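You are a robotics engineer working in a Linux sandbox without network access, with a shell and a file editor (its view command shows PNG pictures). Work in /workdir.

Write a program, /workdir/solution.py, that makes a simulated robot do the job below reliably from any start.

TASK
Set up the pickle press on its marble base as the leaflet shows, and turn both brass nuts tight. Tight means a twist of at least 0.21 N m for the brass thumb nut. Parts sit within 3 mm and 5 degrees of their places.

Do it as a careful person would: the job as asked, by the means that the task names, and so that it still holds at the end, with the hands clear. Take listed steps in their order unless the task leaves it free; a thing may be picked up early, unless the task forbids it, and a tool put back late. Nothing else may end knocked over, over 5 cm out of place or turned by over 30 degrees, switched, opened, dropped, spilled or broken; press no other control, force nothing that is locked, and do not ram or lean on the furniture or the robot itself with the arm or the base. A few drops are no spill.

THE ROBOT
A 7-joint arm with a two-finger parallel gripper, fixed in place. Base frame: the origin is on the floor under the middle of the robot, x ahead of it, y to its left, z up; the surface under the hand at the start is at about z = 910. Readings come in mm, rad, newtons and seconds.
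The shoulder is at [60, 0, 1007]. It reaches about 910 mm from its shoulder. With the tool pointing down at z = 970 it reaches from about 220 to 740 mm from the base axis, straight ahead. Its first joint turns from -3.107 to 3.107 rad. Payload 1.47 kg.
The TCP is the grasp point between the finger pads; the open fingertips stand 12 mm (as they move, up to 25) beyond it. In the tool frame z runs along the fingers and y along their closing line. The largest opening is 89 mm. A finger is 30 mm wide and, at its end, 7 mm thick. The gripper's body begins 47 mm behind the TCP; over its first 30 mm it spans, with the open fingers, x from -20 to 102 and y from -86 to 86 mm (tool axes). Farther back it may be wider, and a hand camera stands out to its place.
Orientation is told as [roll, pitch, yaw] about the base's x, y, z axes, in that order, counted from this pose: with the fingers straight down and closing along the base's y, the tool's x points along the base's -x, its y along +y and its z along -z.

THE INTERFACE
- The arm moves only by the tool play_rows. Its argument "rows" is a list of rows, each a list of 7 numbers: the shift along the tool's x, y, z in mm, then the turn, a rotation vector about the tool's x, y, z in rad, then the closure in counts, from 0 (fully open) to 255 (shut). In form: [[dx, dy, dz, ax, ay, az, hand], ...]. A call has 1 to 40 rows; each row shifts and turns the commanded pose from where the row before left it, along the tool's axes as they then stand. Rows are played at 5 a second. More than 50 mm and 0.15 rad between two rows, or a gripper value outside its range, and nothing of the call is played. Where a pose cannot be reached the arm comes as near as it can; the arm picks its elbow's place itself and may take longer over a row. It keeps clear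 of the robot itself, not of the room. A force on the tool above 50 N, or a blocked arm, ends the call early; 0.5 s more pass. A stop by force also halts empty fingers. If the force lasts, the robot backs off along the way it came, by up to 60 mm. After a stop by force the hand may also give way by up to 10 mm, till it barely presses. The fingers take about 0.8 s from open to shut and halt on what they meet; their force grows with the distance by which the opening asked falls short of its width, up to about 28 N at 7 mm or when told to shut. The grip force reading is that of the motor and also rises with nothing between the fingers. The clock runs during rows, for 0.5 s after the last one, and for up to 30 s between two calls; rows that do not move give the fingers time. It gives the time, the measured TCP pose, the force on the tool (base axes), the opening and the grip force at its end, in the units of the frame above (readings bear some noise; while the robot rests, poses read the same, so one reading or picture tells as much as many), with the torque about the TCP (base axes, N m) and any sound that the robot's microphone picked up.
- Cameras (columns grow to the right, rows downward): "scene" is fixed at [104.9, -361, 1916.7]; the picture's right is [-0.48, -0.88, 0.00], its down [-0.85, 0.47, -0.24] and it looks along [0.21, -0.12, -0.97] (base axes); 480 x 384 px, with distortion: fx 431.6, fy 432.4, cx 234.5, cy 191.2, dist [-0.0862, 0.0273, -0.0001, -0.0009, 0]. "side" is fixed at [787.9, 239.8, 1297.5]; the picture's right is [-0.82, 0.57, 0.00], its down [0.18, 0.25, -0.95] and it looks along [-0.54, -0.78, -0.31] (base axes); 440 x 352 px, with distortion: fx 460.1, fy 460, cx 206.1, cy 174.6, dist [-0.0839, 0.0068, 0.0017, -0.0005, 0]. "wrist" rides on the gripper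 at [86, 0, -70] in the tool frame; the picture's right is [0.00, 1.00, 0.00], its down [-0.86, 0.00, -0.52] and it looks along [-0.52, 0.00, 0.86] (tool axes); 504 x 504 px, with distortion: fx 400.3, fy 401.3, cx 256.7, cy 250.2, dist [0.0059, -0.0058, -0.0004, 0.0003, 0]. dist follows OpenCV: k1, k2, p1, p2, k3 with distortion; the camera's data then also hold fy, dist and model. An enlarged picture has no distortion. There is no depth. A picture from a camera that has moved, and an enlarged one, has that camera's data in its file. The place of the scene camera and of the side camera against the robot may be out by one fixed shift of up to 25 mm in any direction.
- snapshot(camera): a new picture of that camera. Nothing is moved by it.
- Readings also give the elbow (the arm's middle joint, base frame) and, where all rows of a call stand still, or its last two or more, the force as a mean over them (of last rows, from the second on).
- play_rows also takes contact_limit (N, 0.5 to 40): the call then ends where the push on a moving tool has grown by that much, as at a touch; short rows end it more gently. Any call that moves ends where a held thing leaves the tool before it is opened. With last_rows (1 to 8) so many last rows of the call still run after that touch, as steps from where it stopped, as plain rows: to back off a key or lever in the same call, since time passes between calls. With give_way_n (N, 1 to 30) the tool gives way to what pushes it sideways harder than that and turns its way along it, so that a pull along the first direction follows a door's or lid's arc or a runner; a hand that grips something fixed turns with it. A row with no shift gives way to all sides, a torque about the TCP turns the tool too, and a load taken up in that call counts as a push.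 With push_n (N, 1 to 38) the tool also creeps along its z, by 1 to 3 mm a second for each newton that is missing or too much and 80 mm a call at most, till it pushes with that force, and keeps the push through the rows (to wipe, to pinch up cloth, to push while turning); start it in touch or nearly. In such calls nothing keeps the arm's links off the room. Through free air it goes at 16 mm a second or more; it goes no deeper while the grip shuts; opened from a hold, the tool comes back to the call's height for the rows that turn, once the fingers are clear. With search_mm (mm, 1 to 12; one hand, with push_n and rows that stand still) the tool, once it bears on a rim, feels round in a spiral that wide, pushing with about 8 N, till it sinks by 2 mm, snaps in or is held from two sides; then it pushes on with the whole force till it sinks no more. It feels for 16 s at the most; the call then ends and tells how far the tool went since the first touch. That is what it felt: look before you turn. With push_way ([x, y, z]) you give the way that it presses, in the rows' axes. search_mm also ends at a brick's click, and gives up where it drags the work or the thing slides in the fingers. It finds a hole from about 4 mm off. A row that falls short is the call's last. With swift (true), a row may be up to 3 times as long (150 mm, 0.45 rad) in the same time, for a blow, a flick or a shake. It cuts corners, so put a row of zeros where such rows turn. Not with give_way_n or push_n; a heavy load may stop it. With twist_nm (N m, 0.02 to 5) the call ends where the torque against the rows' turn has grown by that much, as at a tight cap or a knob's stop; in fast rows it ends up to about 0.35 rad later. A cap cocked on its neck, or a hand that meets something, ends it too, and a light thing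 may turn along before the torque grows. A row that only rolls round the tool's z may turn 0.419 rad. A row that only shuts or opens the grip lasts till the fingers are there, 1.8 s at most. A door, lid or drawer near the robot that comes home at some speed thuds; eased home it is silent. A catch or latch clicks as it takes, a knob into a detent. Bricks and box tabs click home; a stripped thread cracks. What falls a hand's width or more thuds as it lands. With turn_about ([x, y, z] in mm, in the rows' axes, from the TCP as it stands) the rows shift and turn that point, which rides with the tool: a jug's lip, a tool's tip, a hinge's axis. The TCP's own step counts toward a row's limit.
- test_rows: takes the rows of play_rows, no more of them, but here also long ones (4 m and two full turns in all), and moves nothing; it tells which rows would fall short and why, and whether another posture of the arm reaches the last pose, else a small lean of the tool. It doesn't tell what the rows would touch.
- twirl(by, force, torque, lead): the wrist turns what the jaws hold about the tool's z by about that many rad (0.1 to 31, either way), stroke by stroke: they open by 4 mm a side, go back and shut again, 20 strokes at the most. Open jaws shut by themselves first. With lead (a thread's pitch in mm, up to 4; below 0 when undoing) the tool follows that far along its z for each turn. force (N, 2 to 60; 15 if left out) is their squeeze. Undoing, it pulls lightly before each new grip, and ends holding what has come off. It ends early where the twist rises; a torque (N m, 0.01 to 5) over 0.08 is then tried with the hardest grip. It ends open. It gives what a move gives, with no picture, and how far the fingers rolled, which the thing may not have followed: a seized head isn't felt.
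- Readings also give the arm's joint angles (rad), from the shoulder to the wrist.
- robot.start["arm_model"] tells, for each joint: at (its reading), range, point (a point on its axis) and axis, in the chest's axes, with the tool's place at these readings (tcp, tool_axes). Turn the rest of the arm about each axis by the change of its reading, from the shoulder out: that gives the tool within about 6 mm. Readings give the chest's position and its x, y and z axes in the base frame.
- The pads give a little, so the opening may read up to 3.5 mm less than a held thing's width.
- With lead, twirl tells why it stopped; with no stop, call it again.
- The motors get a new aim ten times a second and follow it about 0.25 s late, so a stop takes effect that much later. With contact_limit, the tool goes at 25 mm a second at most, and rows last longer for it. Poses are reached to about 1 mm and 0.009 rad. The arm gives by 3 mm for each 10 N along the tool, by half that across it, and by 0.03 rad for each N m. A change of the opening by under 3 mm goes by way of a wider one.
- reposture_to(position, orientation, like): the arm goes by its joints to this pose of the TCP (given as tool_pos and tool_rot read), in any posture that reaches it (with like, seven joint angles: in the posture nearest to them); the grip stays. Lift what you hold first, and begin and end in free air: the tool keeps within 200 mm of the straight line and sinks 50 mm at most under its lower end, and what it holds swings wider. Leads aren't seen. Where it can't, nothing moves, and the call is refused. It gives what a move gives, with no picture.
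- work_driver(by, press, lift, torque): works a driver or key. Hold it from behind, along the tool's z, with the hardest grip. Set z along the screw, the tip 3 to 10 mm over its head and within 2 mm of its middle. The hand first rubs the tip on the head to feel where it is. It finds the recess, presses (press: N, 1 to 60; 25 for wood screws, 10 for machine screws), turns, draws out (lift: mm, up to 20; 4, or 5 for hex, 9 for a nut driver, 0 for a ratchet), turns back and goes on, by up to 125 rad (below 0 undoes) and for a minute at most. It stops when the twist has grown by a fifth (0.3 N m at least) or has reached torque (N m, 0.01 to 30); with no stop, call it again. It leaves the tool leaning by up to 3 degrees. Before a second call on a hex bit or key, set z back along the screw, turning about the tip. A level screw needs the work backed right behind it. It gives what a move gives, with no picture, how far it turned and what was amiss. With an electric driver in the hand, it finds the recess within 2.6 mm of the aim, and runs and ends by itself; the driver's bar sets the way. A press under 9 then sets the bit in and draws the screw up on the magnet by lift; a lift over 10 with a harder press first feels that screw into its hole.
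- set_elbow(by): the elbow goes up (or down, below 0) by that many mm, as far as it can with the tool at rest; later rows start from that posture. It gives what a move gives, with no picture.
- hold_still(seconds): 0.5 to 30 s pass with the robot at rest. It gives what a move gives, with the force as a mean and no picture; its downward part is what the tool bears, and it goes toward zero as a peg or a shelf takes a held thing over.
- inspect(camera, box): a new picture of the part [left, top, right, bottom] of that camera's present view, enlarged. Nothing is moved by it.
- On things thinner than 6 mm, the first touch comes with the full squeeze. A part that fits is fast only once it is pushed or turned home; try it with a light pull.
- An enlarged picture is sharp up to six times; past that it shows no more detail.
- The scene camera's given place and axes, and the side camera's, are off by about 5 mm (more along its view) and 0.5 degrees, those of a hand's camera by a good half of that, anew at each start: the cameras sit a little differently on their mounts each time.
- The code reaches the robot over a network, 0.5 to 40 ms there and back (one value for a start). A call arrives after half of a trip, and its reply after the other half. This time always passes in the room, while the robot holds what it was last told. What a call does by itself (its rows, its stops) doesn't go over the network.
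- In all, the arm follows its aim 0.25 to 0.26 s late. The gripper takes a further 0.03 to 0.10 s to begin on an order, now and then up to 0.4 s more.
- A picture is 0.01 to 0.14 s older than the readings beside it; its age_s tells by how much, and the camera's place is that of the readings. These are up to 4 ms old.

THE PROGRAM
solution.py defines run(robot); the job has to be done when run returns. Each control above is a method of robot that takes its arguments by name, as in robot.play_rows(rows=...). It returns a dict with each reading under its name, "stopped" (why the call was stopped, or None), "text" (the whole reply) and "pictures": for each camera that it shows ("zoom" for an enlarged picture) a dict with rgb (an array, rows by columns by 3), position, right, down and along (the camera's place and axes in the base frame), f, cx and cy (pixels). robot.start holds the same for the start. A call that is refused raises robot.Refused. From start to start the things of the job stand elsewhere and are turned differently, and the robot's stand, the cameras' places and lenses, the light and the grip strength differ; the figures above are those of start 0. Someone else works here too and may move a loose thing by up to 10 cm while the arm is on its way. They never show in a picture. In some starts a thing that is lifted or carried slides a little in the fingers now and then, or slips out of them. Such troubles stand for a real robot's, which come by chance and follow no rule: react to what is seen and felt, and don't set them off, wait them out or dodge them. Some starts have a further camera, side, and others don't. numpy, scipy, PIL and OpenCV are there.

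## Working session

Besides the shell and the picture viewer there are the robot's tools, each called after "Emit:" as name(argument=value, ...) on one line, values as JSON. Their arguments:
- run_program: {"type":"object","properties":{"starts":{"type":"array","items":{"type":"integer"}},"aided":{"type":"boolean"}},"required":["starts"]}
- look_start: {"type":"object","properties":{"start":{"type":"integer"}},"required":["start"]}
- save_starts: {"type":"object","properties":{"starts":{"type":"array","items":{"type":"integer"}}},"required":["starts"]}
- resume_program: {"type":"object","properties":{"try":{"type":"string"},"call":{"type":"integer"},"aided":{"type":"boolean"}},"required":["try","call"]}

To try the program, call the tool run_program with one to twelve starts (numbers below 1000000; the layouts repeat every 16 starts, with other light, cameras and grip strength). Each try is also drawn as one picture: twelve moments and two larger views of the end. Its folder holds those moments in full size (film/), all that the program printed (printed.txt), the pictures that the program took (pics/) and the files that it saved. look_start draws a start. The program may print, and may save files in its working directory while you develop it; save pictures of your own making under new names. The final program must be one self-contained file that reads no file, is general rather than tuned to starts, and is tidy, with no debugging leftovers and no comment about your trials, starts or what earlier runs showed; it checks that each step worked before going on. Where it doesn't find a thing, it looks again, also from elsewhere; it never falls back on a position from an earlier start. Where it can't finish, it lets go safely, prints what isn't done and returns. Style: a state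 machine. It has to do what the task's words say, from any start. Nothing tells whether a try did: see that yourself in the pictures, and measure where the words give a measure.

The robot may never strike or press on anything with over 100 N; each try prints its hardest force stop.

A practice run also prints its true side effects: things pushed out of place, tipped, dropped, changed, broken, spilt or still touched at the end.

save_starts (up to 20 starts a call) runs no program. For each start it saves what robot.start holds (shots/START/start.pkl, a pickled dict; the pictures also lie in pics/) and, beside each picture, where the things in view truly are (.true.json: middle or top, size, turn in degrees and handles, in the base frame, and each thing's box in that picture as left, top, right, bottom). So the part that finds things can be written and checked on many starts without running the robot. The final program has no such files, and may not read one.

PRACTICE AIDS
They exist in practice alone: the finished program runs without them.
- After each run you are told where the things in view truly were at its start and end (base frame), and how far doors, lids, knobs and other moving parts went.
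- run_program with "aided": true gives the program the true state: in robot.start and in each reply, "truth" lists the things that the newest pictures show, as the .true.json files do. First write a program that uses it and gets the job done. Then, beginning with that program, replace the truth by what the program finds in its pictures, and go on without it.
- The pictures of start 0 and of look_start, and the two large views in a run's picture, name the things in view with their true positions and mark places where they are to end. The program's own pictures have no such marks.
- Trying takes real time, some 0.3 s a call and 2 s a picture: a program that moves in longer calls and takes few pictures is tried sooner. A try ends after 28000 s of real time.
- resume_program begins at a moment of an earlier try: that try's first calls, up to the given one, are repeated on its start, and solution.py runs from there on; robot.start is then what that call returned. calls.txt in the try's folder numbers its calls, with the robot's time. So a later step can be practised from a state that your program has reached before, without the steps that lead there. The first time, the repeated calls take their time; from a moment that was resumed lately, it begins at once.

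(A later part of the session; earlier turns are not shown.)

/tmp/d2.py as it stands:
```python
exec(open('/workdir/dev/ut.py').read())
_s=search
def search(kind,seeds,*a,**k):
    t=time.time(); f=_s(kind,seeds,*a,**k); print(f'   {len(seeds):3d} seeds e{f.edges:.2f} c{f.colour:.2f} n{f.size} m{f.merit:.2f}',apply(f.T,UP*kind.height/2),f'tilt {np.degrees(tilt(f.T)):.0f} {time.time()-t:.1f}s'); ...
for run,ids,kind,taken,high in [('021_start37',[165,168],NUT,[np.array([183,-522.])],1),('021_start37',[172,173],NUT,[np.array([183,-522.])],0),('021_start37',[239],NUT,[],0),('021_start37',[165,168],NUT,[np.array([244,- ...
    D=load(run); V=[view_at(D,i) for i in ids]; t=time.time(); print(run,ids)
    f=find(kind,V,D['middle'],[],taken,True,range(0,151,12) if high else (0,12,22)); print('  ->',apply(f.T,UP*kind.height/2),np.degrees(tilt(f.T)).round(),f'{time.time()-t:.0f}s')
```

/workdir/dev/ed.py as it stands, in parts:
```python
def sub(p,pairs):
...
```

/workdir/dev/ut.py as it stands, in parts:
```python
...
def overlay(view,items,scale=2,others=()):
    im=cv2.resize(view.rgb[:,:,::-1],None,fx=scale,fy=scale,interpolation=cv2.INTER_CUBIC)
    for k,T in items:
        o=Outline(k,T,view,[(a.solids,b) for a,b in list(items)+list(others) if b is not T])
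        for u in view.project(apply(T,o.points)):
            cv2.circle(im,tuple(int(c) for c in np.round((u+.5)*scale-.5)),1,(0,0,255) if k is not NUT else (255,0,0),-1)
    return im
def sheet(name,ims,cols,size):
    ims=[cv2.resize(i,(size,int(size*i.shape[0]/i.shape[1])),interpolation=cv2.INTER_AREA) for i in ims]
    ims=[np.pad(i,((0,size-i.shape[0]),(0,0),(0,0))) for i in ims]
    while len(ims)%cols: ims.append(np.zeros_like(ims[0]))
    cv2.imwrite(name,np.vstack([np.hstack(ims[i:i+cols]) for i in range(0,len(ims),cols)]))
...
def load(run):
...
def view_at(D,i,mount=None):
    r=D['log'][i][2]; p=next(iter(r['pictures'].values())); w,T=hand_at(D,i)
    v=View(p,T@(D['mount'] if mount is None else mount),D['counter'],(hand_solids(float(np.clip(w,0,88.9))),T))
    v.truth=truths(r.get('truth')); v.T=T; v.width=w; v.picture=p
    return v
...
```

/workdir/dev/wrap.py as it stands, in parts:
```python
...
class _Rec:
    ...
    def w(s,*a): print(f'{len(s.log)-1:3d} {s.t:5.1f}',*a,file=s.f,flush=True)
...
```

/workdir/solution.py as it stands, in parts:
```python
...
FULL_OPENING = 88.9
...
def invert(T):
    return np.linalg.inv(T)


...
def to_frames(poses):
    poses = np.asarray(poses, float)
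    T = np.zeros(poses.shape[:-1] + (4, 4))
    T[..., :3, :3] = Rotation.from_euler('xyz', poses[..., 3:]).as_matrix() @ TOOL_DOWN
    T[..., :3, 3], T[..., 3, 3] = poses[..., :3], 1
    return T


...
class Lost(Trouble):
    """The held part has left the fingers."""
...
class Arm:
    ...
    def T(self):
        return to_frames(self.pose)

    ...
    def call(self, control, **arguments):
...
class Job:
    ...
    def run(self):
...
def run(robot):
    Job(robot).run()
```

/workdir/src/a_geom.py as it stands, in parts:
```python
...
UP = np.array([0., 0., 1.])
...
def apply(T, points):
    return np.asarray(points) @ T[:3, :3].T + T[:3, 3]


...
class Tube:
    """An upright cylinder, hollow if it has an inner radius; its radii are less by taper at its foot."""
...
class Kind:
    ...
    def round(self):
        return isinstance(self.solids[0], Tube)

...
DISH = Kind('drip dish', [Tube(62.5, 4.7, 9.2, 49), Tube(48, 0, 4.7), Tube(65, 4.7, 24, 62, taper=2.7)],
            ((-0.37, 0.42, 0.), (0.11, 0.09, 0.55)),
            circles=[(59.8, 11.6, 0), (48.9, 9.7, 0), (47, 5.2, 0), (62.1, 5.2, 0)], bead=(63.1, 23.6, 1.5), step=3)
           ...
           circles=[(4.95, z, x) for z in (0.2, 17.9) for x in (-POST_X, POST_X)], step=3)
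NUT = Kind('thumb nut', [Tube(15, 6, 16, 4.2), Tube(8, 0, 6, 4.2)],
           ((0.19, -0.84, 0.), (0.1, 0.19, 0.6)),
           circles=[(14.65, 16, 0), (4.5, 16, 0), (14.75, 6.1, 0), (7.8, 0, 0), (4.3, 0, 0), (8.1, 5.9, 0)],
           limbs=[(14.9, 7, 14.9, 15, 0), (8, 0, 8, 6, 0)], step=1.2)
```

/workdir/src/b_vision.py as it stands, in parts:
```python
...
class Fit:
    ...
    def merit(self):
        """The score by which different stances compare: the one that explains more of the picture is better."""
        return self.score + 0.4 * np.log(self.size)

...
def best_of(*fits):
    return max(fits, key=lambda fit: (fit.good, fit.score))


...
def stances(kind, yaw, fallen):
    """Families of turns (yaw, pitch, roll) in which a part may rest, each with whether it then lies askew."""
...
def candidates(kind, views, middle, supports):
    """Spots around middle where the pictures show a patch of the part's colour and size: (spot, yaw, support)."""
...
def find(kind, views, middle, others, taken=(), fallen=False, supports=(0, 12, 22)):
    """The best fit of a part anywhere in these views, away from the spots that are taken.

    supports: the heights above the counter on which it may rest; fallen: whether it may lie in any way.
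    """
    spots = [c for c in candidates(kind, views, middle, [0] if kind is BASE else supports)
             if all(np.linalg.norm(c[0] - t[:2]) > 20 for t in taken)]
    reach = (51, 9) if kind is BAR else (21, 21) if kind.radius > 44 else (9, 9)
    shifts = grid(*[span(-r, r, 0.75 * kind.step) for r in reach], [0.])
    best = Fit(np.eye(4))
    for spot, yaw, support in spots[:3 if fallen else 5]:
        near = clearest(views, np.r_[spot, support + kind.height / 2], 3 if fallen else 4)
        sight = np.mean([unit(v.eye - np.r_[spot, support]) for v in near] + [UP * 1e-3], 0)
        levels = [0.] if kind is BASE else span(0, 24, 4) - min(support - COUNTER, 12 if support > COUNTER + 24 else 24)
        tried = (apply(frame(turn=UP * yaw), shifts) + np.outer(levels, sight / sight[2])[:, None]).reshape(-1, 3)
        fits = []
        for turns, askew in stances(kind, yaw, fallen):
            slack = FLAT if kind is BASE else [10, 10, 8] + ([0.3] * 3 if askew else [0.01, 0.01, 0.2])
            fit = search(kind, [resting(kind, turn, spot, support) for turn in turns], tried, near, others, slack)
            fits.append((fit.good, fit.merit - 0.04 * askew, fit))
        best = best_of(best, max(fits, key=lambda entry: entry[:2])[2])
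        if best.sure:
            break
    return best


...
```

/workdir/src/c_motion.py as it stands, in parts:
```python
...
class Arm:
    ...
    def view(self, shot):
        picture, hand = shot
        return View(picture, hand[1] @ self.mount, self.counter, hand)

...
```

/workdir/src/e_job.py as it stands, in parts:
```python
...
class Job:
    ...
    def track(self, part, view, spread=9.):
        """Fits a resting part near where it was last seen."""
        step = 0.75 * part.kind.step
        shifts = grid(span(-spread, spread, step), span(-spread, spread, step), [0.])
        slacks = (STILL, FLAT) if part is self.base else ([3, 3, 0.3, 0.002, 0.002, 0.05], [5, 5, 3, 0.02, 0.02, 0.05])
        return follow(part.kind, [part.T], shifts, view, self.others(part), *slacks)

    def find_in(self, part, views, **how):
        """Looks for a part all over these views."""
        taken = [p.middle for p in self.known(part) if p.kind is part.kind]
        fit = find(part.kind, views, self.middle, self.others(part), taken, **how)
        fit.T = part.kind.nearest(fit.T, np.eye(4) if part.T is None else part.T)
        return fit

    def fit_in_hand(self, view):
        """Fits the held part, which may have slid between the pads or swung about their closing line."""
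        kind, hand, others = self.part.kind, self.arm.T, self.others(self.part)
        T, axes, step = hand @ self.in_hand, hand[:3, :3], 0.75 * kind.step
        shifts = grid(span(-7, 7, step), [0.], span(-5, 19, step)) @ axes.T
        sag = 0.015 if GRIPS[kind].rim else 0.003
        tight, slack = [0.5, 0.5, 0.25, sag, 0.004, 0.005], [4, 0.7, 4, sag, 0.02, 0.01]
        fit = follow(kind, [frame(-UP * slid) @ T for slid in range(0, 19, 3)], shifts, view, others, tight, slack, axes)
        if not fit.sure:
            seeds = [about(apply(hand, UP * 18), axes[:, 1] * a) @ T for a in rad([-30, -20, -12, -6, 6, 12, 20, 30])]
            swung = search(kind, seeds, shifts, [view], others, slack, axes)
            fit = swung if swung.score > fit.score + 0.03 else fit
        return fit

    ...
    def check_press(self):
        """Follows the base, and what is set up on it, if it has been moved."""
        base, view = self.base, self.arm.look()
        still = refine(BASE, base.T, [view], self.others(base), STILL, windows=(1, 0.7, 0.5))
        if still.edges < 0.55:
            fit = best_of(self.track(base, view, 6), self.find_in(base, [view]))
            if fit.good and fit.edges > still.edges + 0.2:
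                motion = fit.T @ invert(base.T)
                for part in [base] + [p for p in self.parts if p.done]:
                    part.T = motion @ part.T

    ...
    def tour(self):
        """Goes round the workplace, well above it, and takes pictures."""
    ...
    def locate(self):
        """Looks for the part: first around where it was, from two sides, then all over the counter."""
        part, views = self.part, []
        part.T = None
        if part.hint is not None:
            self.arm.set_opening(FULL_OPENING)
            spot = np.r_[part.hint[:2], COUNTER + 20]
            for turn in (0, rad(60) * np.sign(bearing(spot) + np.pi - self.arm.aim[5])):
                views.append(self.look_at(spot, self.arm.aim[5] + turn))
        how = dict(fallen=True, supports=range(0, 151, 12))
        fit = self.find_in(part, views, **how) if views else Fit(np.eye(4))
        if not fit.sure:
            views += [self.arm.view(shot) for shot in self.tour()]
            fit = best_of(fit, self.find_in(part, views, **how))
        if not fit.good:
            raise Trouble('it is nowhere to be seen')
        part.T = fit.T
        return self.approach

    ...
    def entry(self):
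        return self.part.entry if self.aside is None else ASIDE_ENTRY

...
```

```bash
cd /workdir && cat dev/t16.py && cat dev/t7.py && cat dev/fake.py | head -120
```

```text
# benchmark of the close-up fits on logged pictures, from disturbed starting frames
exec(open('/workdir/dev/ut.py').read())
exec(os.environ.get('X',''))
import re
class R0:
    def __init__(s,st): s.start=st
res={}; t00=time.time()
for run in sys.argv[1:]:
    D=load(run); L=D['log']; job=Job(R0(L[0][2])); job.middle=truths(L[0][2]['truth'])[0][1][:3,3]; state=None; done=set()
    for line_ in open(f'/workdir/runs/{run}/trace.txt'):
        m=re.match(r'\s*(\d+)\s+\S+ == (\w+) ',line_)
        if m: state=m[2]; continue
        m=re.match(r'\s*(\d+)\s+\S+\s+(?:oracle|search e\S+ c\S+|follow e\S+ c\S+) (\w+ \w+)',line_)
        if not m or int(m[1]) in done: continue
        i=int(m[1]); kind=next(k for k in KN.values() if k.name==m[2]); done.add(i)
        if kind is BASE or os.environ.get('K',kind.name) not in kind.name: continue
        v=view_at(D,i); ts=[x for x in v.truth if x[0] is kind]; rng=np.random.default_rng(i)
        if not ts: continue
        k,T,t=min(ts,key=lambda x:np.linalg.norm(x[1][:3,3]-v.T[:3,3]))
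        if t['tilt']>1 or not v.frames(apply(T,UP*k.height/2),-60): continue
        job.parts=[Part(a,T=b) for a,b,_ in v.truth if a is not BASE]; job.base.T=next((b for a,b,_ in v.truth if a is BASE),None)
        part=job.part=next(p for p in job.parts if p.T is T)
        job.arm.reading=next(r for n,a,r in L[i::-1] if isinstance(r,dict) and 'tool_pos' in r); job.arm.look=lambda *a:v
        if state=='measure_in_hand':
            slip=rng.choice([0,0,0,4,7,14]); job.in_hand=frame([rng.normal(0,.4),0,0])@invert(v.T)@frame(UP*slip)@T; tag='hand' if not slip else 'slid'
            f=job.fit_in_hand(v)
        else:
            part.T=frame(np.r_[rng.normal(0,1.5,2),rng.normal(0,.4)])@T; f=job.track(part,v); tag='rest'
        e=apply(f.T,UP*k.height/2)-t['centre']; el=np.r_[e[:2]@v.T[:2,0],e[:2]@v.T[:2,1],e[2]]
        bad=not f.good or np.abs(e).max()>2.2 or abs(np.degrees(tilt(f.T))-t['tilt'])>2.5
        if bad: print('  BAD',run,i,tag,k.name,f'e{f.edges:.2f} c{f.colour:.2f}',el,round(np.degrees(tilt(f.T)),1),flush=True)
        else: res.setdefault((k.name,tag),[]).append([*el,np.degrees(tilt(f.T)),f.edges])
for k,r in sorted(res.items()): r=np.array(r); print(k,len(r),'mean',r.mean(0),'std',r[:,:3].std(0),'min e',r[:,4].min().round(2))
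print('time',round(time.time()-t00))
# survey evaluation
exec(open('/workdir/dev/ut.py').read())
for run in sys.argv[1:]:
    D=load(run); L=D['log']; tr=truths(L[0][2]['truth'])
    P=[i for i in pics(D)]; n=next(j for j,i in enumerate(P) if L[i][0]=='inspect' or view_at(D,i).width<80); V=[view_at(D,i) for i in P[:n]]
    known=[]; out=[]; mid=tr[0][1][:3,3]
    for k in (BASE,DISH,BASKET,PLATE,BLOCK,BAR,NUT,NUT):
        t=time.time(); oth=[(a.solids,b) for a,b in known]
        f=find(k,V,mid,oth,[apply(b,UP*8) for a,b in known if a is k]); known.append((k,f.T))
        T=min((T for a,T,_ in tr if a is k),key=lambda T:np.linalg.norm(T[:3,3]-f.T[:3,3]))
        dy=lambda A:np.degrees((heading(A)-heading(T)+np.pi/2)%np.pi-np.pi/2)
        out.append(f"{k.name.split()[-1]} e{f.edges:.2f} c{f.colour:.2f} {np.round(f.T[:3,3]-T[:3,3],1)}"+('' if k.round else f' y{dy(f.T):.2f}')+f' {time.time()-t:.0f}s')
    T=tr[0][1]; f=refine(BASE,known[0][1],V,[(a.solids,b) for a,b in known[1:]],FLAT,windows=(1.5,1,.7,.5))
    print(run,' | '.join(out),'\n    base all',f.T[:3,3]-T[:3,3],round(dy(f.T),2),round(f.edges,2),'planes',[(np.round(n,3),round(d)) for n,d in D['planes']],flush=True)
# kinematic stand-in for the robot with oracle vision: checks planning and clearances
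exec(open('/workdir/dev/ut.py').read())
import traceback
PLUG={**{s:(-53,-562) for s in (0,1,2,3,4,8,14)},**{s:(-53,-491) for s in (5,7,9,10)},11:(-123,-562),13:(-159,-597),12:(260,-385),15:(260,-385),6:(562,-53)}
def layout(s):
    seen={}
    for f in glob.glob(f'/workdir/shots/{s}/**/*.true.json',recursive=True):
        j=json.load(open(f))
        for t in (j if isinstance(j,list) else j.get('things',j)): seen[(t['name'],tuple(t['centre']))]=t
    a=rad({12:0,15:0,6:45}.get(s,-45)); v=np.array([np.cos(a),np.sin(a),0]); u=np.array([np.sin(a),-np.cos(a),0])
    plug=np.r_[PLUG[s],1060]; leaf=plug-384.5*u+459.6*v-5*UP; n=-v*np.cos(rad(18))+UP*np.sin(rad(18))
    return [[k,T] for k,T,t in truths(list(seen.values()))],[(-u,-u@plug-13),(n,n@leaf+21)],u,v
class Fake:
    class Refused(Exception): pass
    def __init__(s,n,verbose=False):
        s.things,s.planes,s.u,s.v=layout(n); s.start=pickle.load(open(f'/workdir/shots/{n}/start.pkl','rb'))
        s.T=to_frames(np.r_[s.start['tool_pos'],s.start['tool_rot']]); s.yaw=Arm(s).pose[5]; s.w=88.8; s.held=None; s.t=0; s.calls=0; s.npic=0
        s.min={}; s.state=''; s.verbose=verbose; s.hook=None; s.rest={id(t):t[1][2,3] for t in s.things}
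    def reply(s,stopped=None,**k):
        p=to_pose(s.T,s.yaw); s.yaw=p[5]; b=bearing(p); s.calls+=1; s.t+=0.5
        if abs(p[5]-b-np.pi)>rad(172): print('   WRIST LIMIT',s.state,np.degrees(p[5]-b))
        if s.hook: s.hook(s)
        return dict(tool_pos=list(p[:3]),tool_rot=list(p[3:]),width=s.w,stopped=stopped,text='',wrist_force=[0,0,0],wrist_torque=[0,0,0],**{'mean force':[0,0,0],'joint angles':[b,0,0,0,0,0,np.pi+b-p[5]]},**k)
    def bare(s,cells):
        U,V=cells@s.u,cells@s.v; b=np.ones(U.shape,bool); wall=-s.planes[0][1]; leaf=(s.planes[1][0][2]*COUNTER-s.planes[1][1])/np.cos(rad(18))
        b&=(U<wall-8)&(V<leaf-8)&(V>leaf-440)
        for c in (wall-163,wall-590): b&=~((abs(U-c)<90)&(abs(V-(leaf-140))<115))
        for k,T in s.things: b&=k.solids[0].distance(apply(invert(T),cells)*[1,1,0]+UP*(k.solids[0].surface(6)[:,2].mean()))>10 if not k.round else np.linalg.norm((cells-T[:3,3])[...,:2],axis=-1)>k.radius+10
        return b
    def base(s): return next(T for k,T in s.things if k is BASE)
    def floor(s,th):
        k,T=th; l=apply(invert(s.base()),T[:3,3])
        if k is NUT and np.hypot(abs(l[0])-POST_X,l[1])<3: return COUNTER+149.5
        if np.hypot(*l[:2])<4: return COUNTER+{DISH:24,BASKET:29,PLATE:73.5,BLOCK:84.5,BAR:125}.get(k,0)
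        return COUNTER
    def check(s,guarded):
        H=apply(s.T,hand_points(round(s.w))); worst=(min((H@n-o).min() for n,o in s.planes),'plane')
        worst=min(worst,(H[:,2].min()-COUNTER,'counter'))
        for th in s.things:
            if th is s.held: continue
            if np.linalg.norm(th[1][:2,3]-s.T[:2,3])>330: continue
            L=apply(invert(th[1]),H); d=min(so.distance(L).min() for so in th[0].solids)
            if not(s.state in('take','screw','let_go','drag') and th[0] is s.job.part.kind): worst=min(worst,(d,th[0].name))
        if s.held and not guarded and s.state not in('take',):
            P=apply(s.held[1],s.held[0].surface(4))
            worst=min(worst,(min((P@n-o).min() for n,o in s.planes),'held-plane'))
            for th in s.things:
                if th is not s.held and np.linalg.norm(th[1][:2,3]-s.T[:2,3])<330:
                    L=apply(invert(th[1]),P); worst=min(worst,(min(so.distance(L).min() for so in th[0].solids),'held-'+th[0].name))
        key=(s.state,s.job.part.kind.name)
        if worst<s.min.get(key,(99,)): s.min[key]=worst
    def goto(s,T,guarded=False):
        if stretch(to_pose(T))>648.5: print('   SHORT',s.state,s.job.part.kind.name,to_pose(T)[:3]); return 'short'
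        a,b=to_pose(s.T,s.yaw),to_pose(T,s.yaw)
        for p in line(a,b,0.3 if guarded and (s.held or s.state=='drag') else 12)[1:]:
            N=to_frames(p)
            if s.state=='drag' and guarded:
                bar=next(t for t in s.things if t[0] is BAR); low=apply(N,hand_points(0))[:,2].min()
                if low<bar[1][2,3]+17.5 and N[2,3]<s.T[2,3]-.01: s.T=N; return 'touch'
                if low<bar[1][2,3]+19: d=(N-s.T)[:3,3]*[1,1,0]; a=bar[1][:3,0]*np.sign((N[:3,3]-bar[1][:3,3])@bar[1][:3,0]); bar[1]=frame(d)@about(s.T[:3,3],np.cross(a,d)/155)@bar[1]
            if s.held:
                P=N@s.rel
                if guarded and s.held[0] is NUT and s.held[1][2,3]<COUNTER+150 and s.floor(s.held)>COUNTER and P[2,3]>s.held[1][2,3]+.05: return 'touch'
                if guarded and min(apply(P,s.held[0].surface(3))[:,2].min(),apply(N,hand_points(round(s.w)))[:,2].min()+(s.floor([s.held[0],P])-COUNTER))<s.floor([s.held[0],P]) and P[2,3]<s.held[1][2,3]: return 'touch'
                s.held[1]=P
            s.T=N; s.yaw=p[5]
            if not guarded: s.check(False)
        if guarded: s.check(True)
    def grip(s,c):
        w=FULL_OPENING*(1-c/255)
        if s.held and w>s.w+0.5:
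            k,T=s.held; a=T[:3,2]
            if tilt(T)>rad(8):
                to=UP if a[2]>.5 else -UP if a[2]<-.9 or (k is BAR and a[2]<-.5) else a if k is PLATE else unit(a*[1,1,0]); c=np.cross(a,to)
                T=about(apply(T,UP*k.height/2),unit(c)*np.arcsin(np.linalg.norm(c)))@T; s.held[1]=frame(UP*(COUNTER-apply(T,k.surface(3))[:,2].min()))@T
                if k is BAR and T[2,2]<0: s.held[1]=s.held[1]@about(UP*9,[np.pi,0,0])
            s.held=None
        if not s.held and w<s.w-0.5:
            for th in s.things:
                g=FALLEN_GRIPS.get(th[0])
                if g and w<g.width and rad(25)<tilt(th[1])<rad(179+9*th[0].round) and np.linalg.norm(apply(th[1],UP*g.middle)-apply(s.T,UP*tip_length(g.width)))<18:
                    s.held=th; s.rel=invert(s.T)@th[1]; s.w=s.hw=g.width; print('      pinched',th[0].name,'tilt',round(np.degrees(tilt(th[1]))),'at',apply(s.rel,UP*g.middle)-UP*tip_length(g.width),'hand',np.degrees(to_pose(s.T)[3:]-[0,0,bearing(s.T[:3,3])]).round())
        if not s.held and w<s.w-0.5:
            for th in s.things:
                g=GRIPS.get(th[0]); l=apply(invert(th[1]),s.T[:3,3]+s.T[:3,2]*tip_length(s.w))
                if g and w<g.width and -6<l[2]<th[0].height and (abs(np.hypot(*l[:2])-g.rim)<8 if th[0].round else abs(l[0])<100 and abs(l[1])<6):
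                    s.held=th; s.rel=invert(s.T)@th[1]; s.hw=g.width
                    if th[0] is BAR:
                        y=s.rel[:3,1]*np.sign(s.rel[1,1]); c=apply(s.rel,UP*9); r=np.cross(y,[0,1,0])
                        s.rel=about(c,unit(r)*np.arcsin(np.linalg.norm(r)))@s.rel; s.rel[1,3]-=c[1]
        s.w=s.hw if s.held else w
    def play_rows(s,rows,contact_limit=None,**k):
        assert 1<=len(rows)<=40
        for r in rows:
            assert np.linalg.norm(r[:3])<=50 and np.linalg.norm(r[3:6])<=0.15+1e-9,r
            s.t+=max(0.2,np.linalg.norm(r[:3])/25 if contact_limit else 0)
            s.grip(r[6]); x=s.goto(s.T@frame(r[:3],r[3:6]),contact_limit is not None or 'push_n' in k)
            if x=='touch': return s.reply("the force on the tool changed; on the row's line")
            if x: break
        return s.reply()
    def reposture_to(s,position,orientation,like):
        if s.goto(to_frames(np.r_[position,orientation])): raise s.Refused('short')
        return s.reply()
    def hold_still(s,seconds): s.t+=seconds; return s.reply()
    def twirl(s,**k):
        th=min(s.things,key=lambda t:np.linalg.norm(t[1][:3,3]-s.T[:3,3])); th[1]=frame(-UP*6.5)@th[1]
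        s.held=None; s.w=44; s.t+=100; s.T=frame(-UP*3.5)@s.T
        return s.reply('the twist at the wrist rose to the torque asked for',**{'fingers rolled':32})
    def pic(s):
        s.npic+=1; A=s.T[:3,:3]@CAMERA_AXES
        return dict(s.start['pictures']['wrist'],position=apply(s.T,CAMERA),right=A[:,0],down=A[:,1],along=A[:,2])
    def snapshot(s,camera): return dict(pictures={camera:s.pic() if camera=='wrist' else s.start['pictures'][camera]})
    def inspect(s,camera,box): return dict(pictures={'zoom':s.pic()})
def oracle(F):
    g=globals()
    def fit(th,like=np.eye(4)): return Fit(frame(np.random.normal(0,.15,3)*[1,1,th[0] is not BASE])@th[0].nearest(th[1],like),.9,.9)
    def search(kind,seeds,*a,**k):
        th=min((t for t in F.things if t[0] is kind),key=lambda t:np.linalg.norm(t[1][:3,3]-seeds[0][:3,3]))
        f=fit(th,seeds[0]); return f if np.linalg.norm(f.T[:3,3]-seeds[0][:3,3])<20 and angle(invert(f.T)@seeds[0])<rad(25) else Fit(seeds[0])
    def find(kind,views,middle,others,taken=(),*a,**k):
```

```bash
cd /workdir && cat > /tmp/e1.py <<'E'
exec(open('/workdir/dev/ed.py').read())
sub('/workdir/src/a_geom.py',[
("[Tube(15, 6, 16, 4.2), Tube(8, 0, 6, 4.2)]","[Tube(15, 6, 16, 4.2), Tube(9, 0, 6, 4.2)]"),
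("(7.8, 0, 0), (4.3, 0, 0), (8.1, 5.9, 0)]","(8.6, 0, 0), (4.3, 0, 0), (9, 5.9, 0)]"),
("(8, 0, 8, 6, 0)]","(9, 0.5, 9, 6, 0)]"),
])
sub('/workdir/src/b_vision.py',[
("""        for turns, askew in stances(kind, yaw, fallen):
            slack""","""        for turns, askew in stances(kind, yaw, fallen):
            if askew and max(entry[2].edges for entry in fits) > 0.85:
                break
            slack"""),
])
sub('/workdir/src/e_job.py',[
("""        how = dict(fallen=True, supports=range(0, 151, 12))
        fit = self.find_in(part, views, **how) if views else Fit(np.eye(4))
        if not fit.sure:
            views += [self.arm.view(shot) for shot in self.tour()]
            fit = best_of(fit, self.find_in(part, views, **how))
""","""        fit = self.find_fallen(part, views) if views else Fit(np.eye(4))
        if not fit.sure:
            views += [self.arm.view(shot) for shot in self.tour()]
            fit = best_of(fit, self.find_fallen(part, views))
"""),
("""    def fit_in_hand(self, view):""","""    def find_fallen(self, part, views):
        \"\"\"Looks for a part that may lie in any way: on the counter, or else on top of other things.\"\"\"
        fit = self.find_in(part, views, fallen=True)
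        return fit if fit.sure else best_of(fit, self.find_in(part, views, fallen=True, supports=range(36, 151, 12)))

    def fit_in_hand(self, view):"""),
("""        if still.edges < 0.55:
            fit = best_of(self.track(base, view, 6), self.find_in(base, [view]))
            if fit.good and fit.edges > still.edges + 0.2:
""","""        if still.edges < 0.7:
            fit = self.track(base, view, 6)
            fit = fit if fit.good else self.find_in(base, [view])
            if fit.good and fit.edges > still.edges + 0.12:
"""),
])
E
python3 /tmp/e1.py; grep -h "refine e.*marble base" runs/021_start*/trace.txt | awk '{print $4}' | sort | uniq -c | tr '\n' ' '; ls runs
```

```text
      3 e0.58       1 e0.59       1 e0.62       1 e0.64       2 e0.65       2 e0.68       1 e0.71       2 e0.72       1 e0.73       2 e0.74       1 e0.75       3 e0.76       8 e0.77       1 e0.78       6 e0.79       4 e0.80       8 e0.81       4 e0.82       8 e0.83       4 e0.84       7 e0.85       2 e0.86       4 e0.87       5 e0.88       2 e0.89       3 e0.90       1 e0.91 002_start3
003_start3
004_start3
005_start3
006_start3
007_start3
008_start3
009_start3
010_start3
011_start6
012_start3
013_start3
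014_start3
015_start3
016_start0
016_start1
016_start4
016_start5
016_start8
016_start9
017_start0
017_start1
017_start2
017_start3
018_start0
018_start1
018_start2
018_start3
019_start16
019_start18
019_start21
019_start28
020_start17
020_start19
020_start22
020_start27
021_start36
021_start37
021_start38
021_start39
021_start40
021_start41
```

```bash
cd /workdir && (time python3 /tmp/d2.py) 2>&1 | tail -50
```

```text
021_start37 [165, 168]
     1 seeds e0.72 c0.79 n340 m3.45 [ 244.   -516.24  925.86] tilt 0 0.9s
     1 seeds e0.82 c0.75 n501 m3.68 [ 244.29 -516.14  929.63] tilt 180 0.6s
    24 seeds e0.53 c0.86 n417 m3.35 [ 249.77 -513.34  925.01] tilt 90 2.9s
    36 seeds e0.78 c0.80 n335 m3.50 [ 245.08 -515.41  926.02] tilt 12 4.4s
    48 seeds e0.83 c0.74 n502 m3.69 [ 244.26 -516.04  929.66] tilt 178 5.2s
  -> [ 244.29 -516.14  929.63] 180.0 15s
021_start37 [172, 173]
     1 seeds e0.81 c0.25 n322 m3.24 [ 243.33 -517.01  925.4 ] tilt 0 1.3s
     1 seeds e0.89 c0.30 n482 m3.51 [ 243.76 -516.38  930.5 ] tilt 180 0.6s
    24 seeds e0.54 c0.23 n482 m3.13 [ 248.16 -510.1   926.07] tilt 90 2.9s
  -> [ 243.76 -516.38  930.5 ] 180.0 5s
021_start37 [239]
     1 seeds e0.84 c0.75 n159 m3.24 [ 351.37 -286.52  914.24] tilt 0 0.7s
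     1 seeds e0.90 c0.77 n242 m3.48 [ 351.01 -286.4   919.41] tilt 180 0.2s
    24 seeds e0.55 c0.88 n245 m3.15 [ 350.91 -293.09  918.43] tilt 90 1.7s
  -> [ 351.01 -286.4   919.41] 180.0 3s
021_start37 [165, 168]
     1 seeds e0.91 c0.88 n331 m3.63 [ 182.36 -521.61  928.55] tilt 0 0.9s
     1 seeds e0.65 c0.85 n495 m3.54 [ 182.27 -521.84  935.03] tilt 180 0.7s
    24 seeds e0.53 c0.87 n416 m3.34 [ 171.01 -517.18  921.17] tilt 90 3.9s
  -> [ 182.36 -521.61  928.55] 0.0 7s
021_start39 [50, 53]
     1 seeds e0.67 c0.75 n1205 m3.88 [ 586.47 -263.8   940.73] tilt 0 2.7s
     1 seeds e0.68 c0.85 n436 m3.51 [ 583.58 -267.59  942.78] tilt 180 1.0s
    24 seeds e0.33 c0.54 n1126 m3.41 [ 593.19 -248.12  999.49] tilt 90 5.8s
    36 seeds e0.60 c0.88 n1183 m3.83 [ 587.4  -262.48  952.59] tilt 11 10.3s
    48 seeds e0.55 c0.74 n452 m3.37 [ 590.64 -253.86  966.12] tilt 161 8.1s
  -> [ 586.47 -263.8   940.73] 0.0 29s

real	1m0.653s
user	0m51.579s
sys	0m2.722s
```

```bash
cd /workdir && cat > /tmp/d5.py <<'E'
exec(open('/workdir/dev/ut.py').read())
D=load('021_start39'); V=[view_at(D,i) for i in (50,53)]
t=[x for x in V[0].truth if x[0] is DISH][0]; print(t[2])
f=refine(DISH,t[1],V,[],[10,10,8,.01,.01,.2]); print(f.edges,f.colour,apply(f.T,UP*12))
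print(candidates(DISH,V,D['middle'],(0,12,22)))
_r=refine
def refine(k,T,*a,**kw):
    f=_r(k,T,*a,**kw); print('  ',apply(T,UP*12),'->',apply(f.T,UP*12),round(f.edges,2),f.size); return f
f=find(DISH,V,D['middle'],[],[],False)
sheet('/workdir/o.png',[overlay(v,[(DISH,f.T)],scale=1) for v in V],2,504)
E
python3 /tmp/d5.py
```

```text
{'name': 'drip dish', 'centre': [583.0, -269.0, 934.0], 'size': [130.0, 130.0, 24.0], 'yaw': -132.0, 'tilt': 0, 'foot_top_z': [922.0, 946.0]}
0.8980958367782133 0.8305359948999368 [ 583.29 -268.54  933.8 ]
[(array([ 581.89, -266.17]), np.float64(0.0), np.float64(922.0))]
   [ 582.99 -269.49  934.  ] -> [ 583.3  -268.55  933.8 ] 0.9 1204
   [ 579.5  -271.45  930.  ] -> [ 583.26 -268.58  933.74] 0.88 1202
   [ 580.44 -275.63  926.  ] -> [ 581.   -272.35  929.82] 0.7 1202
   [ 576.95 -275.38  922.  ] -> [ 579.5  -273.37  927.  ] 0.69 1203
```

```bash
cd /workdir && sed -i 's/self.score + 0.4 \* np.log(self.size)/self.score + 0.27 * np.log(self.size)/' src/b_vision.py && (timeout 560 python3 dev/t16.py 021_start36 021_start38 021_start40 020_start19 018_start1 019_start21 > /tmp/t16.txt 2>&1 &) ; timeout 560 python3 dev/t7.py 021_start36 021_start37 021_start39 018_start2 019_start28 020_start22 2>&1 | cut -c1-520; cat /tmp/t16.txt
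```

```text
021_start36 base e0.78 c0.85 [ 0.  -0.1 -0.1] y-0.06 5s | dish e0.86 c0.76 [ 1.   0.4 -1.1] 5s | basket e0.89 c0.81 [ 0.8  0.4 -0.8] 3s | plate e0.90 c0.82 [0.6 0.5 0.9] 3s | block e0.96 c0.84 [0.4 0.6 0.8] 3s | bar e0.94 c0.92 [1.2 1.7 0.7] y-0.29 6s | nut e0.92 c0.95 [ 0.4  0.9 -0.2] 2s | nut e0.94 c0.93 [0.6 1.1 0.1] 2s 
    base all [ 0.12  0.08 -0.32] -0.05 0.77 planes [(array([-0.68,  0.68,  0.3 ]), -446), (array([0.7 , 0.71, 0.  ]), -450)]
021_start37 base e0.79 c0.89 [ 0.2 -0.3 -0.1] y0.01 4s | dish e0.86 c0.76 [-0.1  0.   0.3] 3s | basket e0.82 c0.83 [ 0.2 -0.4  0.2] 2s | plate e0.88 c0.86 [-0.1  0.8  1.2] 3s | block e0.95 c0.85 [0.1 0.4 0.5] 2s | bar e0.94 c0.93 [-0.1  0.2  0.6] y-0.07 6s | nut e0.90 c0.93 [ 0.3  0.1 -0.5] 3s | nut e0.90 c0.92 [-0.1  0.7 -0.2] 3s 
    base all [ 0.22 -0.29 -0.23] -0.04 0.79 planes [(array([-0.67,  0.67,  0.32]), -366), (array([0.71, 0.71, 0.  ]), -399)]
021_start39 base e0.77 c0.88 [-0.1 -0.3 -0.1] y-0.38 4s | dish e0.80 c0.65 [ 0.1 -0.6 -0.5] 3s | basket e0.90 c0.83 [ 0.5  0.5 -0.3] 3s | plate e0.89 c0.83 [0.1 0.3 1.1] 3s | block e0.97 c0.84 [-0.4  1.   1.1] 2s | bar e0.95 c0.94 [0.  0.9 0.5] y-0.10 5s | nut e0.92 c0.92 [ 0.4  0.  -0.4] 2s | nut e0.93 c0.93 [0.3 1.2 0. ] 2s 
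    base all [-0.12 -0.15 -0.21] -0.45 0.77 planes [(array([0.7 , 0.71, 0.  ]), -401), (array([-0.66,  0.69,  0.29]), -402)]
018_start2 base e0.80 c0.92 [ 0.4 -0.7 -0. ] y-0.37 3s | dish e0.81 c0.72 [ 1.3 -0.6 -0.6] 3s | basket e0.88 c0.82 [ 0.5  0.5 -0.4] 3s | plate e0.88 c0.81 [ 0.2 -0.6  0.2] 4s | block e0.96 c0.86 [-0.  -1.1 -0.4] 3s | bar e0.93 c0.96 [-0.7 -0.2 -0.2] y0.61 5s | nut e0.89 c0.85 [ 0.3  0.1 -1.5] 3s | nut e0.86 c0.91 [ 0.2  0.3 -0.3] 2s 
    base all [ 0.34 -0.51 -0.07] -0.44 0.75 planes [(array([ 0.71,  0.7 , -0.  ]), -448), (array([-0.62,  0.72,  0.3 ]), -427)]
019_start28 base e0.78 c0.87 [-0.1  0.  -0. ] y-0.01 4s | dish e0.77 c0.70 [-0.1  0.4 -0.5] 3s | basket e0.89 c0.83 [-0.5  0.4 -0.4] 2s | plate e0.84 c0.85 [-0.4  0.4  0.1] 2s | block e0.96 c0.86 [-0.2  0.2 -0. ] 3s | bar e0.93 c0.96 [-0.6  0.4 -0.4] y0.05 7s | nut e0.91 c0.91 [-0.4  0.3 -1. ] 3s | nut e0.91 c0.94 [-0.5  0.2 -1.1] 3s 
    base all [-0.25  0.12 -0.15] -0.02 0.76 planes [(array([0., 1., 0.]), -399), (array([-0.94,  0.  ,  0.33]), -311)]
020_start22 base e0.71 c0.90 [ 0.6  0.1 -0. ] y-0.36 4s | dish e0.78 c0.73 [-0.5 -0.4 -0.1] 3s | basket e0.79 c0.84 [-0.1  0.3 -0.2] 3s | plate e0.86 c0.88 [ 0.1 -0.   0.2] 4s | block e0.95 c0.87 [0.1 0.4 0. ] 3s | bar e0.79 c0.84 [ 0.2  0.  -0.3] y-0.40 5s | nut e0.87 c0.89 [-0.4 -0.  -0.4] 3s | nut e0.85 c0.93 [-0.6  0.6 -0.6] 2s 
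    base all [ 0.38 -0.03 -0.11] -0.46 0.72 planes [(array([-0.72, -0.63,  0.29]), -446), (array([-0.71,  0.71,  0.  ]), -451)]
```

```bash
cd /workdir && cat /tmp/t16.txt; for r in 021_start37 021_start39 020_start27 018_start3; do echo "--- $r"; grep -n -B7 -m1 "slipped out" runs/$r/trace.txt | sed -e 's/  */ /g' -e 's/ T \[[^]]*\]//' | cut -c1-200; done
```

```text
--- 021_start37
225-153 245.5 repos [207.3, -475.1, 984.7] [ 0 0 45] F [0.8, 0.4, -0.2] w 44.1 
226-154 248.1 play_ 10 {'contact_limit': 3.0} [206.7, -475.6, 945.7] [ 0 0 45] F [-0.4, -0.8, -0.2] w 44.1 
227-155 248.1 follow e0.88 c0.23 thumb nut [ 207.3 -475.4 929.7] yaw 0.1 tilt 0.4 ERR [-0.7 -0.4 -0.3] (yaw -81 tilt 0)
228-156 250.0 play_ 3 [207.7, -476.1, 946.7] [-1 0 45] F [0.38, -0.32, 2.0] w 29.7 
229-157 251.5 play_ 5 [207.1, -475.3, 959.1] [ 0 0 45] F [0.8, 1.0, -0.5] w 29.7 
230-157 251.5 == carry thumb nut
231-158 253.9 play_ 16 [287.7, -440.9, 1065.1] [-1 0 45] F [2.2, 1.4, 0.7] w 0.0 stopped in row 9: the held thing left the tool; the commanded pose is 
232:158 253.9 !! TROUBLE it slipped out of the fingers
--- 021_start39
50- 38 75.8 repos [645.7, -267.9, 1019.1] [ 0 0 -89] F [0.6, -0.4, -0.4] w 14.4 
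51- 39 79.6 play_ 16 {'contact_limit': 3.0} [645.0, -267.5, 957.4] [ 0 0 -90] F [-0.7, -0.7, -0.2] w 14.4 
52- 40 79.6 follow e0.83 c0.70 drip dish [ 582.6 -269.2 933.9] yaw 0.2 tilt 0.4 ERR [-0.4 -1.2 -0.1] (yaw -132 tilt 0)
53- 41 82.2 play_ 3 [645.0, -267.6, 957.5] [ 0 0 -89] F [-0.35, -0.2, 0.04] w 6.0 
54- 42 83.8 play_ 5 [645.0, -267.8, 970.5] [ 0 0 -89] F [-0.4, 0.7, 3.0] w 3.9 
55- 42 83.8 == carry drip dish
56- 43 85.1 play_ 17 [644.2, -268.1, 985.9] [ 0 0 -89] F [-0.3, -1.0, 1.8] w 0.1 stopped in row 3: the held thing left the tool; the commanded pose is 
57: 43 85.1 !! TROUBLE it slipped out of the fingers
--- 020_start27
121- 85 141.2 repos [212.6, -677.3, 997.7] [ 0 -8 -90] F [0.3, 0.0, -0.7] w 37.9 
122- 86 143.9 play_ 10 {'contact_limit': 3.0} [212.2, -681.9, 961.1] [ 0 -8 -90] F [-0.2, -0.4, 0.2] w 37.9 
123- 87 143.9 search e0.91 c0.74 pressing plate [ 211.7 -683.7 939.7] yaw 0.0 tilt 0.0 ERR [-0.3 0.3 -0.3] (yaw -133 tilt 0)
124- 88 146.3 play_ 3 [212.2, -682.0, 961.6] [ 0 -8 -90] F [0.25, -0.03, 0.34] w 19.8 
125- 89 147.8 play_ 5 [212.0, -682.2, 971.8] [ 0 -8 -90] F [1.1, -0.8, 0.0] w 19.8 
126- 89 147.8 == carry pressing plate
127- 90 150.0 play_ 17 [255.5, -653.3, 1040.8] [ 0 -8 -90] F [0.8, 0.3, -0.1] w 0.0 stopped in row 7: the held thing left the tool; the commanded pose is 
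128: 90 150.0 !! TROUBLE it slipped out of the fingers
--- 018_start3
```

```bash
cd /workdir && cat /tmp/t16.txt; cat > dev/drop.py <<'E'

# ======== development scenario: lets parts fall while they are carried ========
def _main(job):
    rec, arm = job.robot, job.arm
    dice = np.random.default_rng(int(abs(sum(rec.start['tool_pos'])) * 10) + _SALT)
    todo = {id(p): _N for p in job.parts if p.kind.name.split()[-1] in _WHICH}
    travel, follow_ = job.travel, arm.follow
    def faulty(legs, step=35):
        if not (arm.holding and todo.get(id(job.part)) and step == 28 and job.aside is None):
            return follow_(legs, step)
        todo[id(job.part)] -= 1
        play = arm.play
        def p(poses, **o):
            arm.play = play
            k = int(np.clip(dice.uniform(*_WHEN) * len(poses), 1, len(poses) - 2))
            chunk = np.vstack([arm.aim, poses[:k + 2]]); T = to_frames(chunk)
            wide = round(255 * (1 - (arm.opening + 10) / FULL_OPENING))
            rows = [[*map(float, s[:3, 3]), *map(float, Rotation.from_matrix(s[:3, :3]).as_rotvec()), 255 if i < k else wide]
                    for i, s in enumerate(invert(T[:-1]) @ T[1:])]
            arm.holding = False; rec.w('~~ DROP', job.part.kind.name, 'row', k, 'of', len(poses))
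            arm.call('play_rows', rows=rows); arm.aim = chunk[-1]; arm.closure = wide
            raise Lost('it slipped out of the fingers')
        arm.play = p
        follow_(legs, step)
    arm.follow = faulty
    job.run()
E
cat build.sh; (echo '_SALT=0; _N=1; _WHICH="dish basket plate block bar nut".split(); _WHEN=(0.15,0.65)'; cat dev/drop.py) > /tmp/x.py; ./build.sh dev /tmp/x.py; python3 -c "import ast;ast.parse(open('solution.py').read())"
```

```text
('cross bar', 'hand') 10 mean [-0.04  0.1  -0.01  0.05  0.91] std [0.42 0.29 0.1 ] min e 0.89
('cross bar', 'rest') 30 mean [-0.01  0.21  0.1   0.1   0.93] std [0.43 0.44 0.31] min e 0.76
('cross bar', 'slid') 1 mean [0.7  0.18 0.05 0.13 0.92] std [0. 0. 0.] min e 0.92
('cucumber basket', 'hand') 8 mean [ 0.33  0.18 -0.05  0.37  0.82] std [0.36 0.25 0.08] min e 0.78
('cucumber basket', 'rest') 18 mean [-0.08  0.2   0.07  0.12  0.86] std [0.41 0.25 0.31] min e 0.78
('cucumber basket', 'slid') 5 mean [-0.35  0.25  0.01  0.72  0.83] std [0.31 0.42 0.23] min e 0.78
('drip dish', 'hand') 4 mean [-0.12  0.12  0.06  0.51  0.84] std [0.55 0.17 0.14] min e 0.82
('drip dish', 'rest') 16 mean [0.16 0.27 0.08 0.13 0.85] std [0.63 0.45 0.23] min e 0.8
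('drip dish', 'slid') 8 mean [0.15 0.31 0.3  0.58 0.85] std [0.59 0.15 0.51] min e 0.82
('pressing block', 'hand') 8 mean [-0.02  0.38  0.16  0.4   0.85] std [0.43 0.2  0.24] min e 0.81
('pressing block', 'rest') 15 mean [0.   0.31 0.28 0.3  0.88] std [0.33 0.39 0.3 ] min e 0.84
('pressing block', 'slid') 1 mean [-0.19  0.2   0.68  0.15  0.86] std [0. 0. 0.] min e 0.86
('pressing plate', 'hand') 4 mean [-0.07  0.34 -0.17  0.07  0.82] std [0.29 0.07 0.37] min e 0.69
('pressing plate', 'rest') 16 mean [-0.    0.26  0.32  0.02  0.89] std [0.46 0.28 0.21] min e 0.83
('pressing plate', 'slid') 6 mean [-0.3   0.18 -0.16  0.19  0.88] std [0.67 0.33 0.48] min e 0.85
('thumb nut', 'hand') 14 mean [0.5  0.2  0.11 0.24 0.84] std [0.67 0.29 0.39] min e 0.73
('thumb nut', 'rest') 30 mean [0.58 0.33 0.29 0.01 0.9 ] std [0.54 0.31 0.37] min e 0.85
('thumb nut', 'slid') 7 mean [0.42 0.37 0.79 0.18 0.85] std [0.38 0.35 0.25] min e 0.77
time 184
#!/bin/bash
# build.sh [dev [extra.py]]
cd /workdir; cat src/*.py > solution.py
[ "$1" = dev ] && cat dev/wrap.py $2 >> solution.py
python -m py_compile solution.py && wc -l solution.py
1758 solution.py
```

Emit:
run_program(starts=[42,44,45], aided=true)

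```text
start 42: the program ran to its end; ended at 649 s after 266 calls; force stops 0; side effects: none; picture: runs/022_start42/film.png
truly, at the start (base frame, mm): press base middle [389.0, -431.0, 985.0], turned -135.0 degrees; drip dish middle [598.0, -285.0, 934.0], turned -130.0 degrees; cucumber basket middle [481.0, -209.0, 955.0], turned 37.0 degrees; wooden pressing plate middle [312.0, -602.0, 940.0], turned -135.0 degrees; green pressing block middle [236.0, -563.0, 942.0], turned 39.0 degrees; cross bar middle [196.0, -624.0, 939.0], turned -45.0 degrees; brass thumb nut middle [226.0, -478.0, 930.0], turned -135.0 degrees; brass thumb nut middle [183.0, -522.0, 930.0], turned -135.0 degrees; dish board middle [540.0, -272.0, 916.0], turned -130.0 degrees
truly, at the end (base frame, mm): press base middle [389.0, -431.0, 985.0], turned -135.0 degrees; drip dish middle [389.0, -432.0, 946.0], turned 83.0 degrees; cucumber basket middle [389.0, -432.0, 972.0], turned 27.0 degrees; wooden pressing plate middle [410.0, -537.0, 929.0], turned 161.0 degrees; green pressing block middle [236.0, -563.0, 942.0], turned 39.0 degrees; cross bar middle [196.0, -624.0, 939.0], turned -45.0 degrees; brass thumb nut middle [226.0, -478.0, 930.0], turned -135.0 degrees; brass thumb nut middle [183.0, -522.0, 930.0], turned -135.0 degrees; pickle press leaflet middle [545.0, -544.0, 1055.0], turned -135.0 degrees; bar board middle [241.0, -580.0, 920.0], turned -135.0 degrees; blender plug middle [-53.0, -491.0, 1060.0], turned 135.0 degrees; blender cord middle [153.0, -694.0, 925.0]
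truly, parts that move: cancel button slides from 0 (shut) to 2 (open) mm: -0 at the start, -0 to -0 on the way, -0 at the end; bowl cupboard drawer slides from 0 (shut) to 475 (open) mm: 0 at the start, 0 to 0 on the way, 0 at the end; browning dial turns from 0 (shut) to 250 (open) degrees: 0 at the start, 0 to 0 on the way, 0 at the end; toaster lever slides from 0 (shut) to 48 (open) mm: -0 at the start, -0 to -0 on the way, -0 at the end; blender speed dial turns from 0 (shut) to 120 (open) degrees: 0 at the start, 0 to 0 on the way, 0 at the end
drip dish: it slipped out of the fingers
cucumber basket: it slipped out of the fingers
pressing plate: it slipped out of the fingers
pressing plate: it is not between the fingers
pressing plate: the hand finds no way to take it
pressing plate: the hand finds no way to take it
pressing plate: the hand finds no way to take it
pressing plate: the hand finds no way to take it
pressing plate: the hand finds no way to take it
pressing plate: the hand finds no way to take it
Not done: pressing plate, pressing block, cross bar, thumb nut, thumb nut

start 44: the program ran to its end; ended at 647 s after 443 calls; force stops 0; side effects: none; picture: runs/022_start44/film.png
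truly, at the start (base frame, mm): press base middle [530.0, -30.0, 985.0], turned -90.0 degrees; drip dish middle [582.0, 208.0, 934.0], turned -90.0 degrees; cucumber basket middle [467.0, 150.0, 955.0], turned -90.0 degrees; wooden pressing plate middle [596.0, -205.0, 940.0], turned -90.0 degrees; green pressing block middle [511.0, -210.0, 942.0], turned -90.0 degrees; cross bar middle [530.0, -303.0, 939.0], turned 0.0 degrees; brass thumb nut middle [448.0, -178.0, 930.0], turned -90.0 degrees; brass thumb nut middle [437.0, -256.0, 930.0], turned -17.0 degrees; blender plug middle [260.0, -385.0, 1060.0], turned -180.0 degrees; bar board middle [530.0, -240.0, 920.0], turned -90.0 degrees; blender cord middle [549.0, -382.0, 925.0]
truly, at the end (base frame, mm): press base middle [530.0, -30.0, 985.0], turned -90.0 degrees; drip dish middle [530.0, -30.0, 946.0], turned -28.0 degrees; cucumber basket middle [531.0, -30.0, 972.0], turned -85.0 degrees; wooden pressing plate middle [533.0, -30.0, 1001.0], turned -91.0 degrees; green pressing block middle [530.0, -30.0, 1040.0], turned 85.0 degrees; cross bar middle [530.0, -303.0, 939.0], turned 0.0 degrees; brass thumb nut middle [447.0, -178.0, 930.0], turned -90.0 degrees; brass thumb nut middle [437.0, -256.0, 930.0], turned -17.0 degrees; pickle press leaflet middle [719.0, 0.0, 1055.0], turned -90.0 degrees; bar board middle [530.0, -240.0, 920.0], turned -90.0 degrees; dish board middle [530.0, 180.0, 916.0], turned -90.0 degrees; wine glass middle [798.0, -268.0, 1032.0], turned -90.0 degrees; nearly spent towel roll middle [838.0, -22.0, 932.0], turned -82.0 degrees; cancel button middle [807.0, 185.0, 987.0], slid to -0.0 (shut 0.0, open 2.0); bowl cupboard drawer middle [409.0, -125.0, 786.0], slid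 to 0.0 (shut 0.0, open 475.0); browning dial middle [802.0, 184.0, 948.0], turned to 0.0 degrees (shut 0.0, open 250.0)
truly, parts that move: bowl cupboard drawer slides from 0 (shut) to 475 (open) mm: 0 at the start, 0 to 0 on the way, 0 at the end; cancel button slides from 0 (shut) to 2 (open) mm: -0 at the start, -0 to -0 on the way, -0 at the end; browning dial turns from 0 (shut) to 250 (open) degrees: 0 at the start, 0 to 0 on the way, 0 at the end; toaster lever slides from 0 (shut) to 48 (open) mm: -0 at the start, -0 to -0 on the way, -0 at the end; blender speed dial turns from 0 (shut) to 120 (open) degrees: 0 at the start, 0 to 0 on the way, 0 at the end
drip dish: it slipped out of the fingers
cucumber basket: it slipped out of the fingers
pressing plate: it slipped out of the fingers
pressing block: it slipped out of the fingers
pressing block: it does not go into its place
pressing block: it does not go into its place
pressing block: it does not go into its place
pressing block: it does not go into its place
pressing block: it does not go into its place
Not done: pressing block, cross bar, thumb nut, thumb nut

start 45: the program ran to its end; ended at 707 s after 309 calls; force stops 0; side effects: none; picture: runs/022_start45/film.png
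truly, at the start (base frame, mm): press base middle [232.0, -494.0, 985.0], turned 115.0 degrees; drip dish middle [488.0, -406.0, 934.0], turned -135.0 degrees; cucumber basket middle [338.0, -344.0, 955.0], turned 34.0 degrees; wooden pressing plate middle [206.0, -708.0, 940.0], turned -135.0 degrees; green pressing block middle [111.0, -655.0, 942.0], turned -134.0 degrees; cross bar middle [90.0, -730.0, 939.0], turned -45.0 degrees; brass thumb nut middle [120.0, -584.0, 930.0], turned -135.0 degrees; brass thumb nut middle [60.0, -627.0, 930.0], turned -37.0 degrees; blender plug middle [-159.0, -597.0, 1060.0], turned 135.0 degrees; bar board middle [134.0, -686.0, 920.0], turned -135.0 degrees; bowl cupboard drawer middle [130.0, -519.0, 786.0], slid to 0.0 (shut 0.0, open 475.0); blender cord middle [47.0, -800.0, 925.0]
truly, at the end (base frame, mm): press base middle [232.0, -494.0, 985.0], turned 116.0 degrees; drip dish middle [232.0, -494.0, 946.0], turned -142.0 degrees; cucumber basket middle [232.0, -493.0, 972.0], turned 31.0 degrees; wooden pressing plate middle [231.0, -493.0, 1001.0], turned -153.0 degrees; green pressing block middle [232.0, -494.0, 1014.0], turned -126.0 degrees; cross bar middle [128.0, -502.0, 926.0], turned 112.0 degrees; brass thumb nut middle [117.0, -585.0, 930.0], turned -134.0 degrees; brass thumb nut middle [60.0, -627.0, 930.0], turned -37.0 degrees; blender plug middle [-159.0, -597.0, 1060.0], turned 135.0 degrees; bar board middle [134.0, -686.0, 920.0], turned -135.0 degrees; blender cord middle [47.0, -800.0, 925.0]; pickle press leaflet middle [438.0, -650.0, 1055.0], turned -135.0 degrees; bowl cupboard drawer middle [130.0, -519.0, 786.0], slid to 0.0 (shut 0.0, open 475.0)
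truly, parts that move: bowl cupboard drawer slides from 0 (shut) to 475 (open) mm: 0 at the start, 0 to 0 on the way, 0 at the end; cancel button slides from 0 (shut) to 2 (open) mm: -0 at the start, -0 to -0 on the way, -0 at the end; browning dial turns from 0 (shut) to 250 (open) degrees: 0 at the start, 0 to 0 on the way, 0 at the end; toaster lever slides from 0 (shut) to 48 (open) mm: -0 at the start, -0 to -0 on the way, -0 at the end; blender speed dial turns from 0 (shut) to 120 (open) degrees: 0 at the start, 0 to 0 on the way, 0 at the end
drip dish: it slipped out of the fingers
cucumber basket: it slipped out of the fingers
pressing plate: it slipped out of the fingers
pressing block: it slipped out of the fingers
cross bar: it slipped out of the fingers
cross bar: the hand finds no way to take it
cross bar: the hand finds no way to take it
cross bar: the hand finds no way to take it
cross bar: the hand finds no way to take it
cross bar: the hand finds no way to take it
cross bar: the hand finds no way to take it
cross bar: the hand finds no way to take it
Not done: cross bar, thumb nut, thumb nut
```

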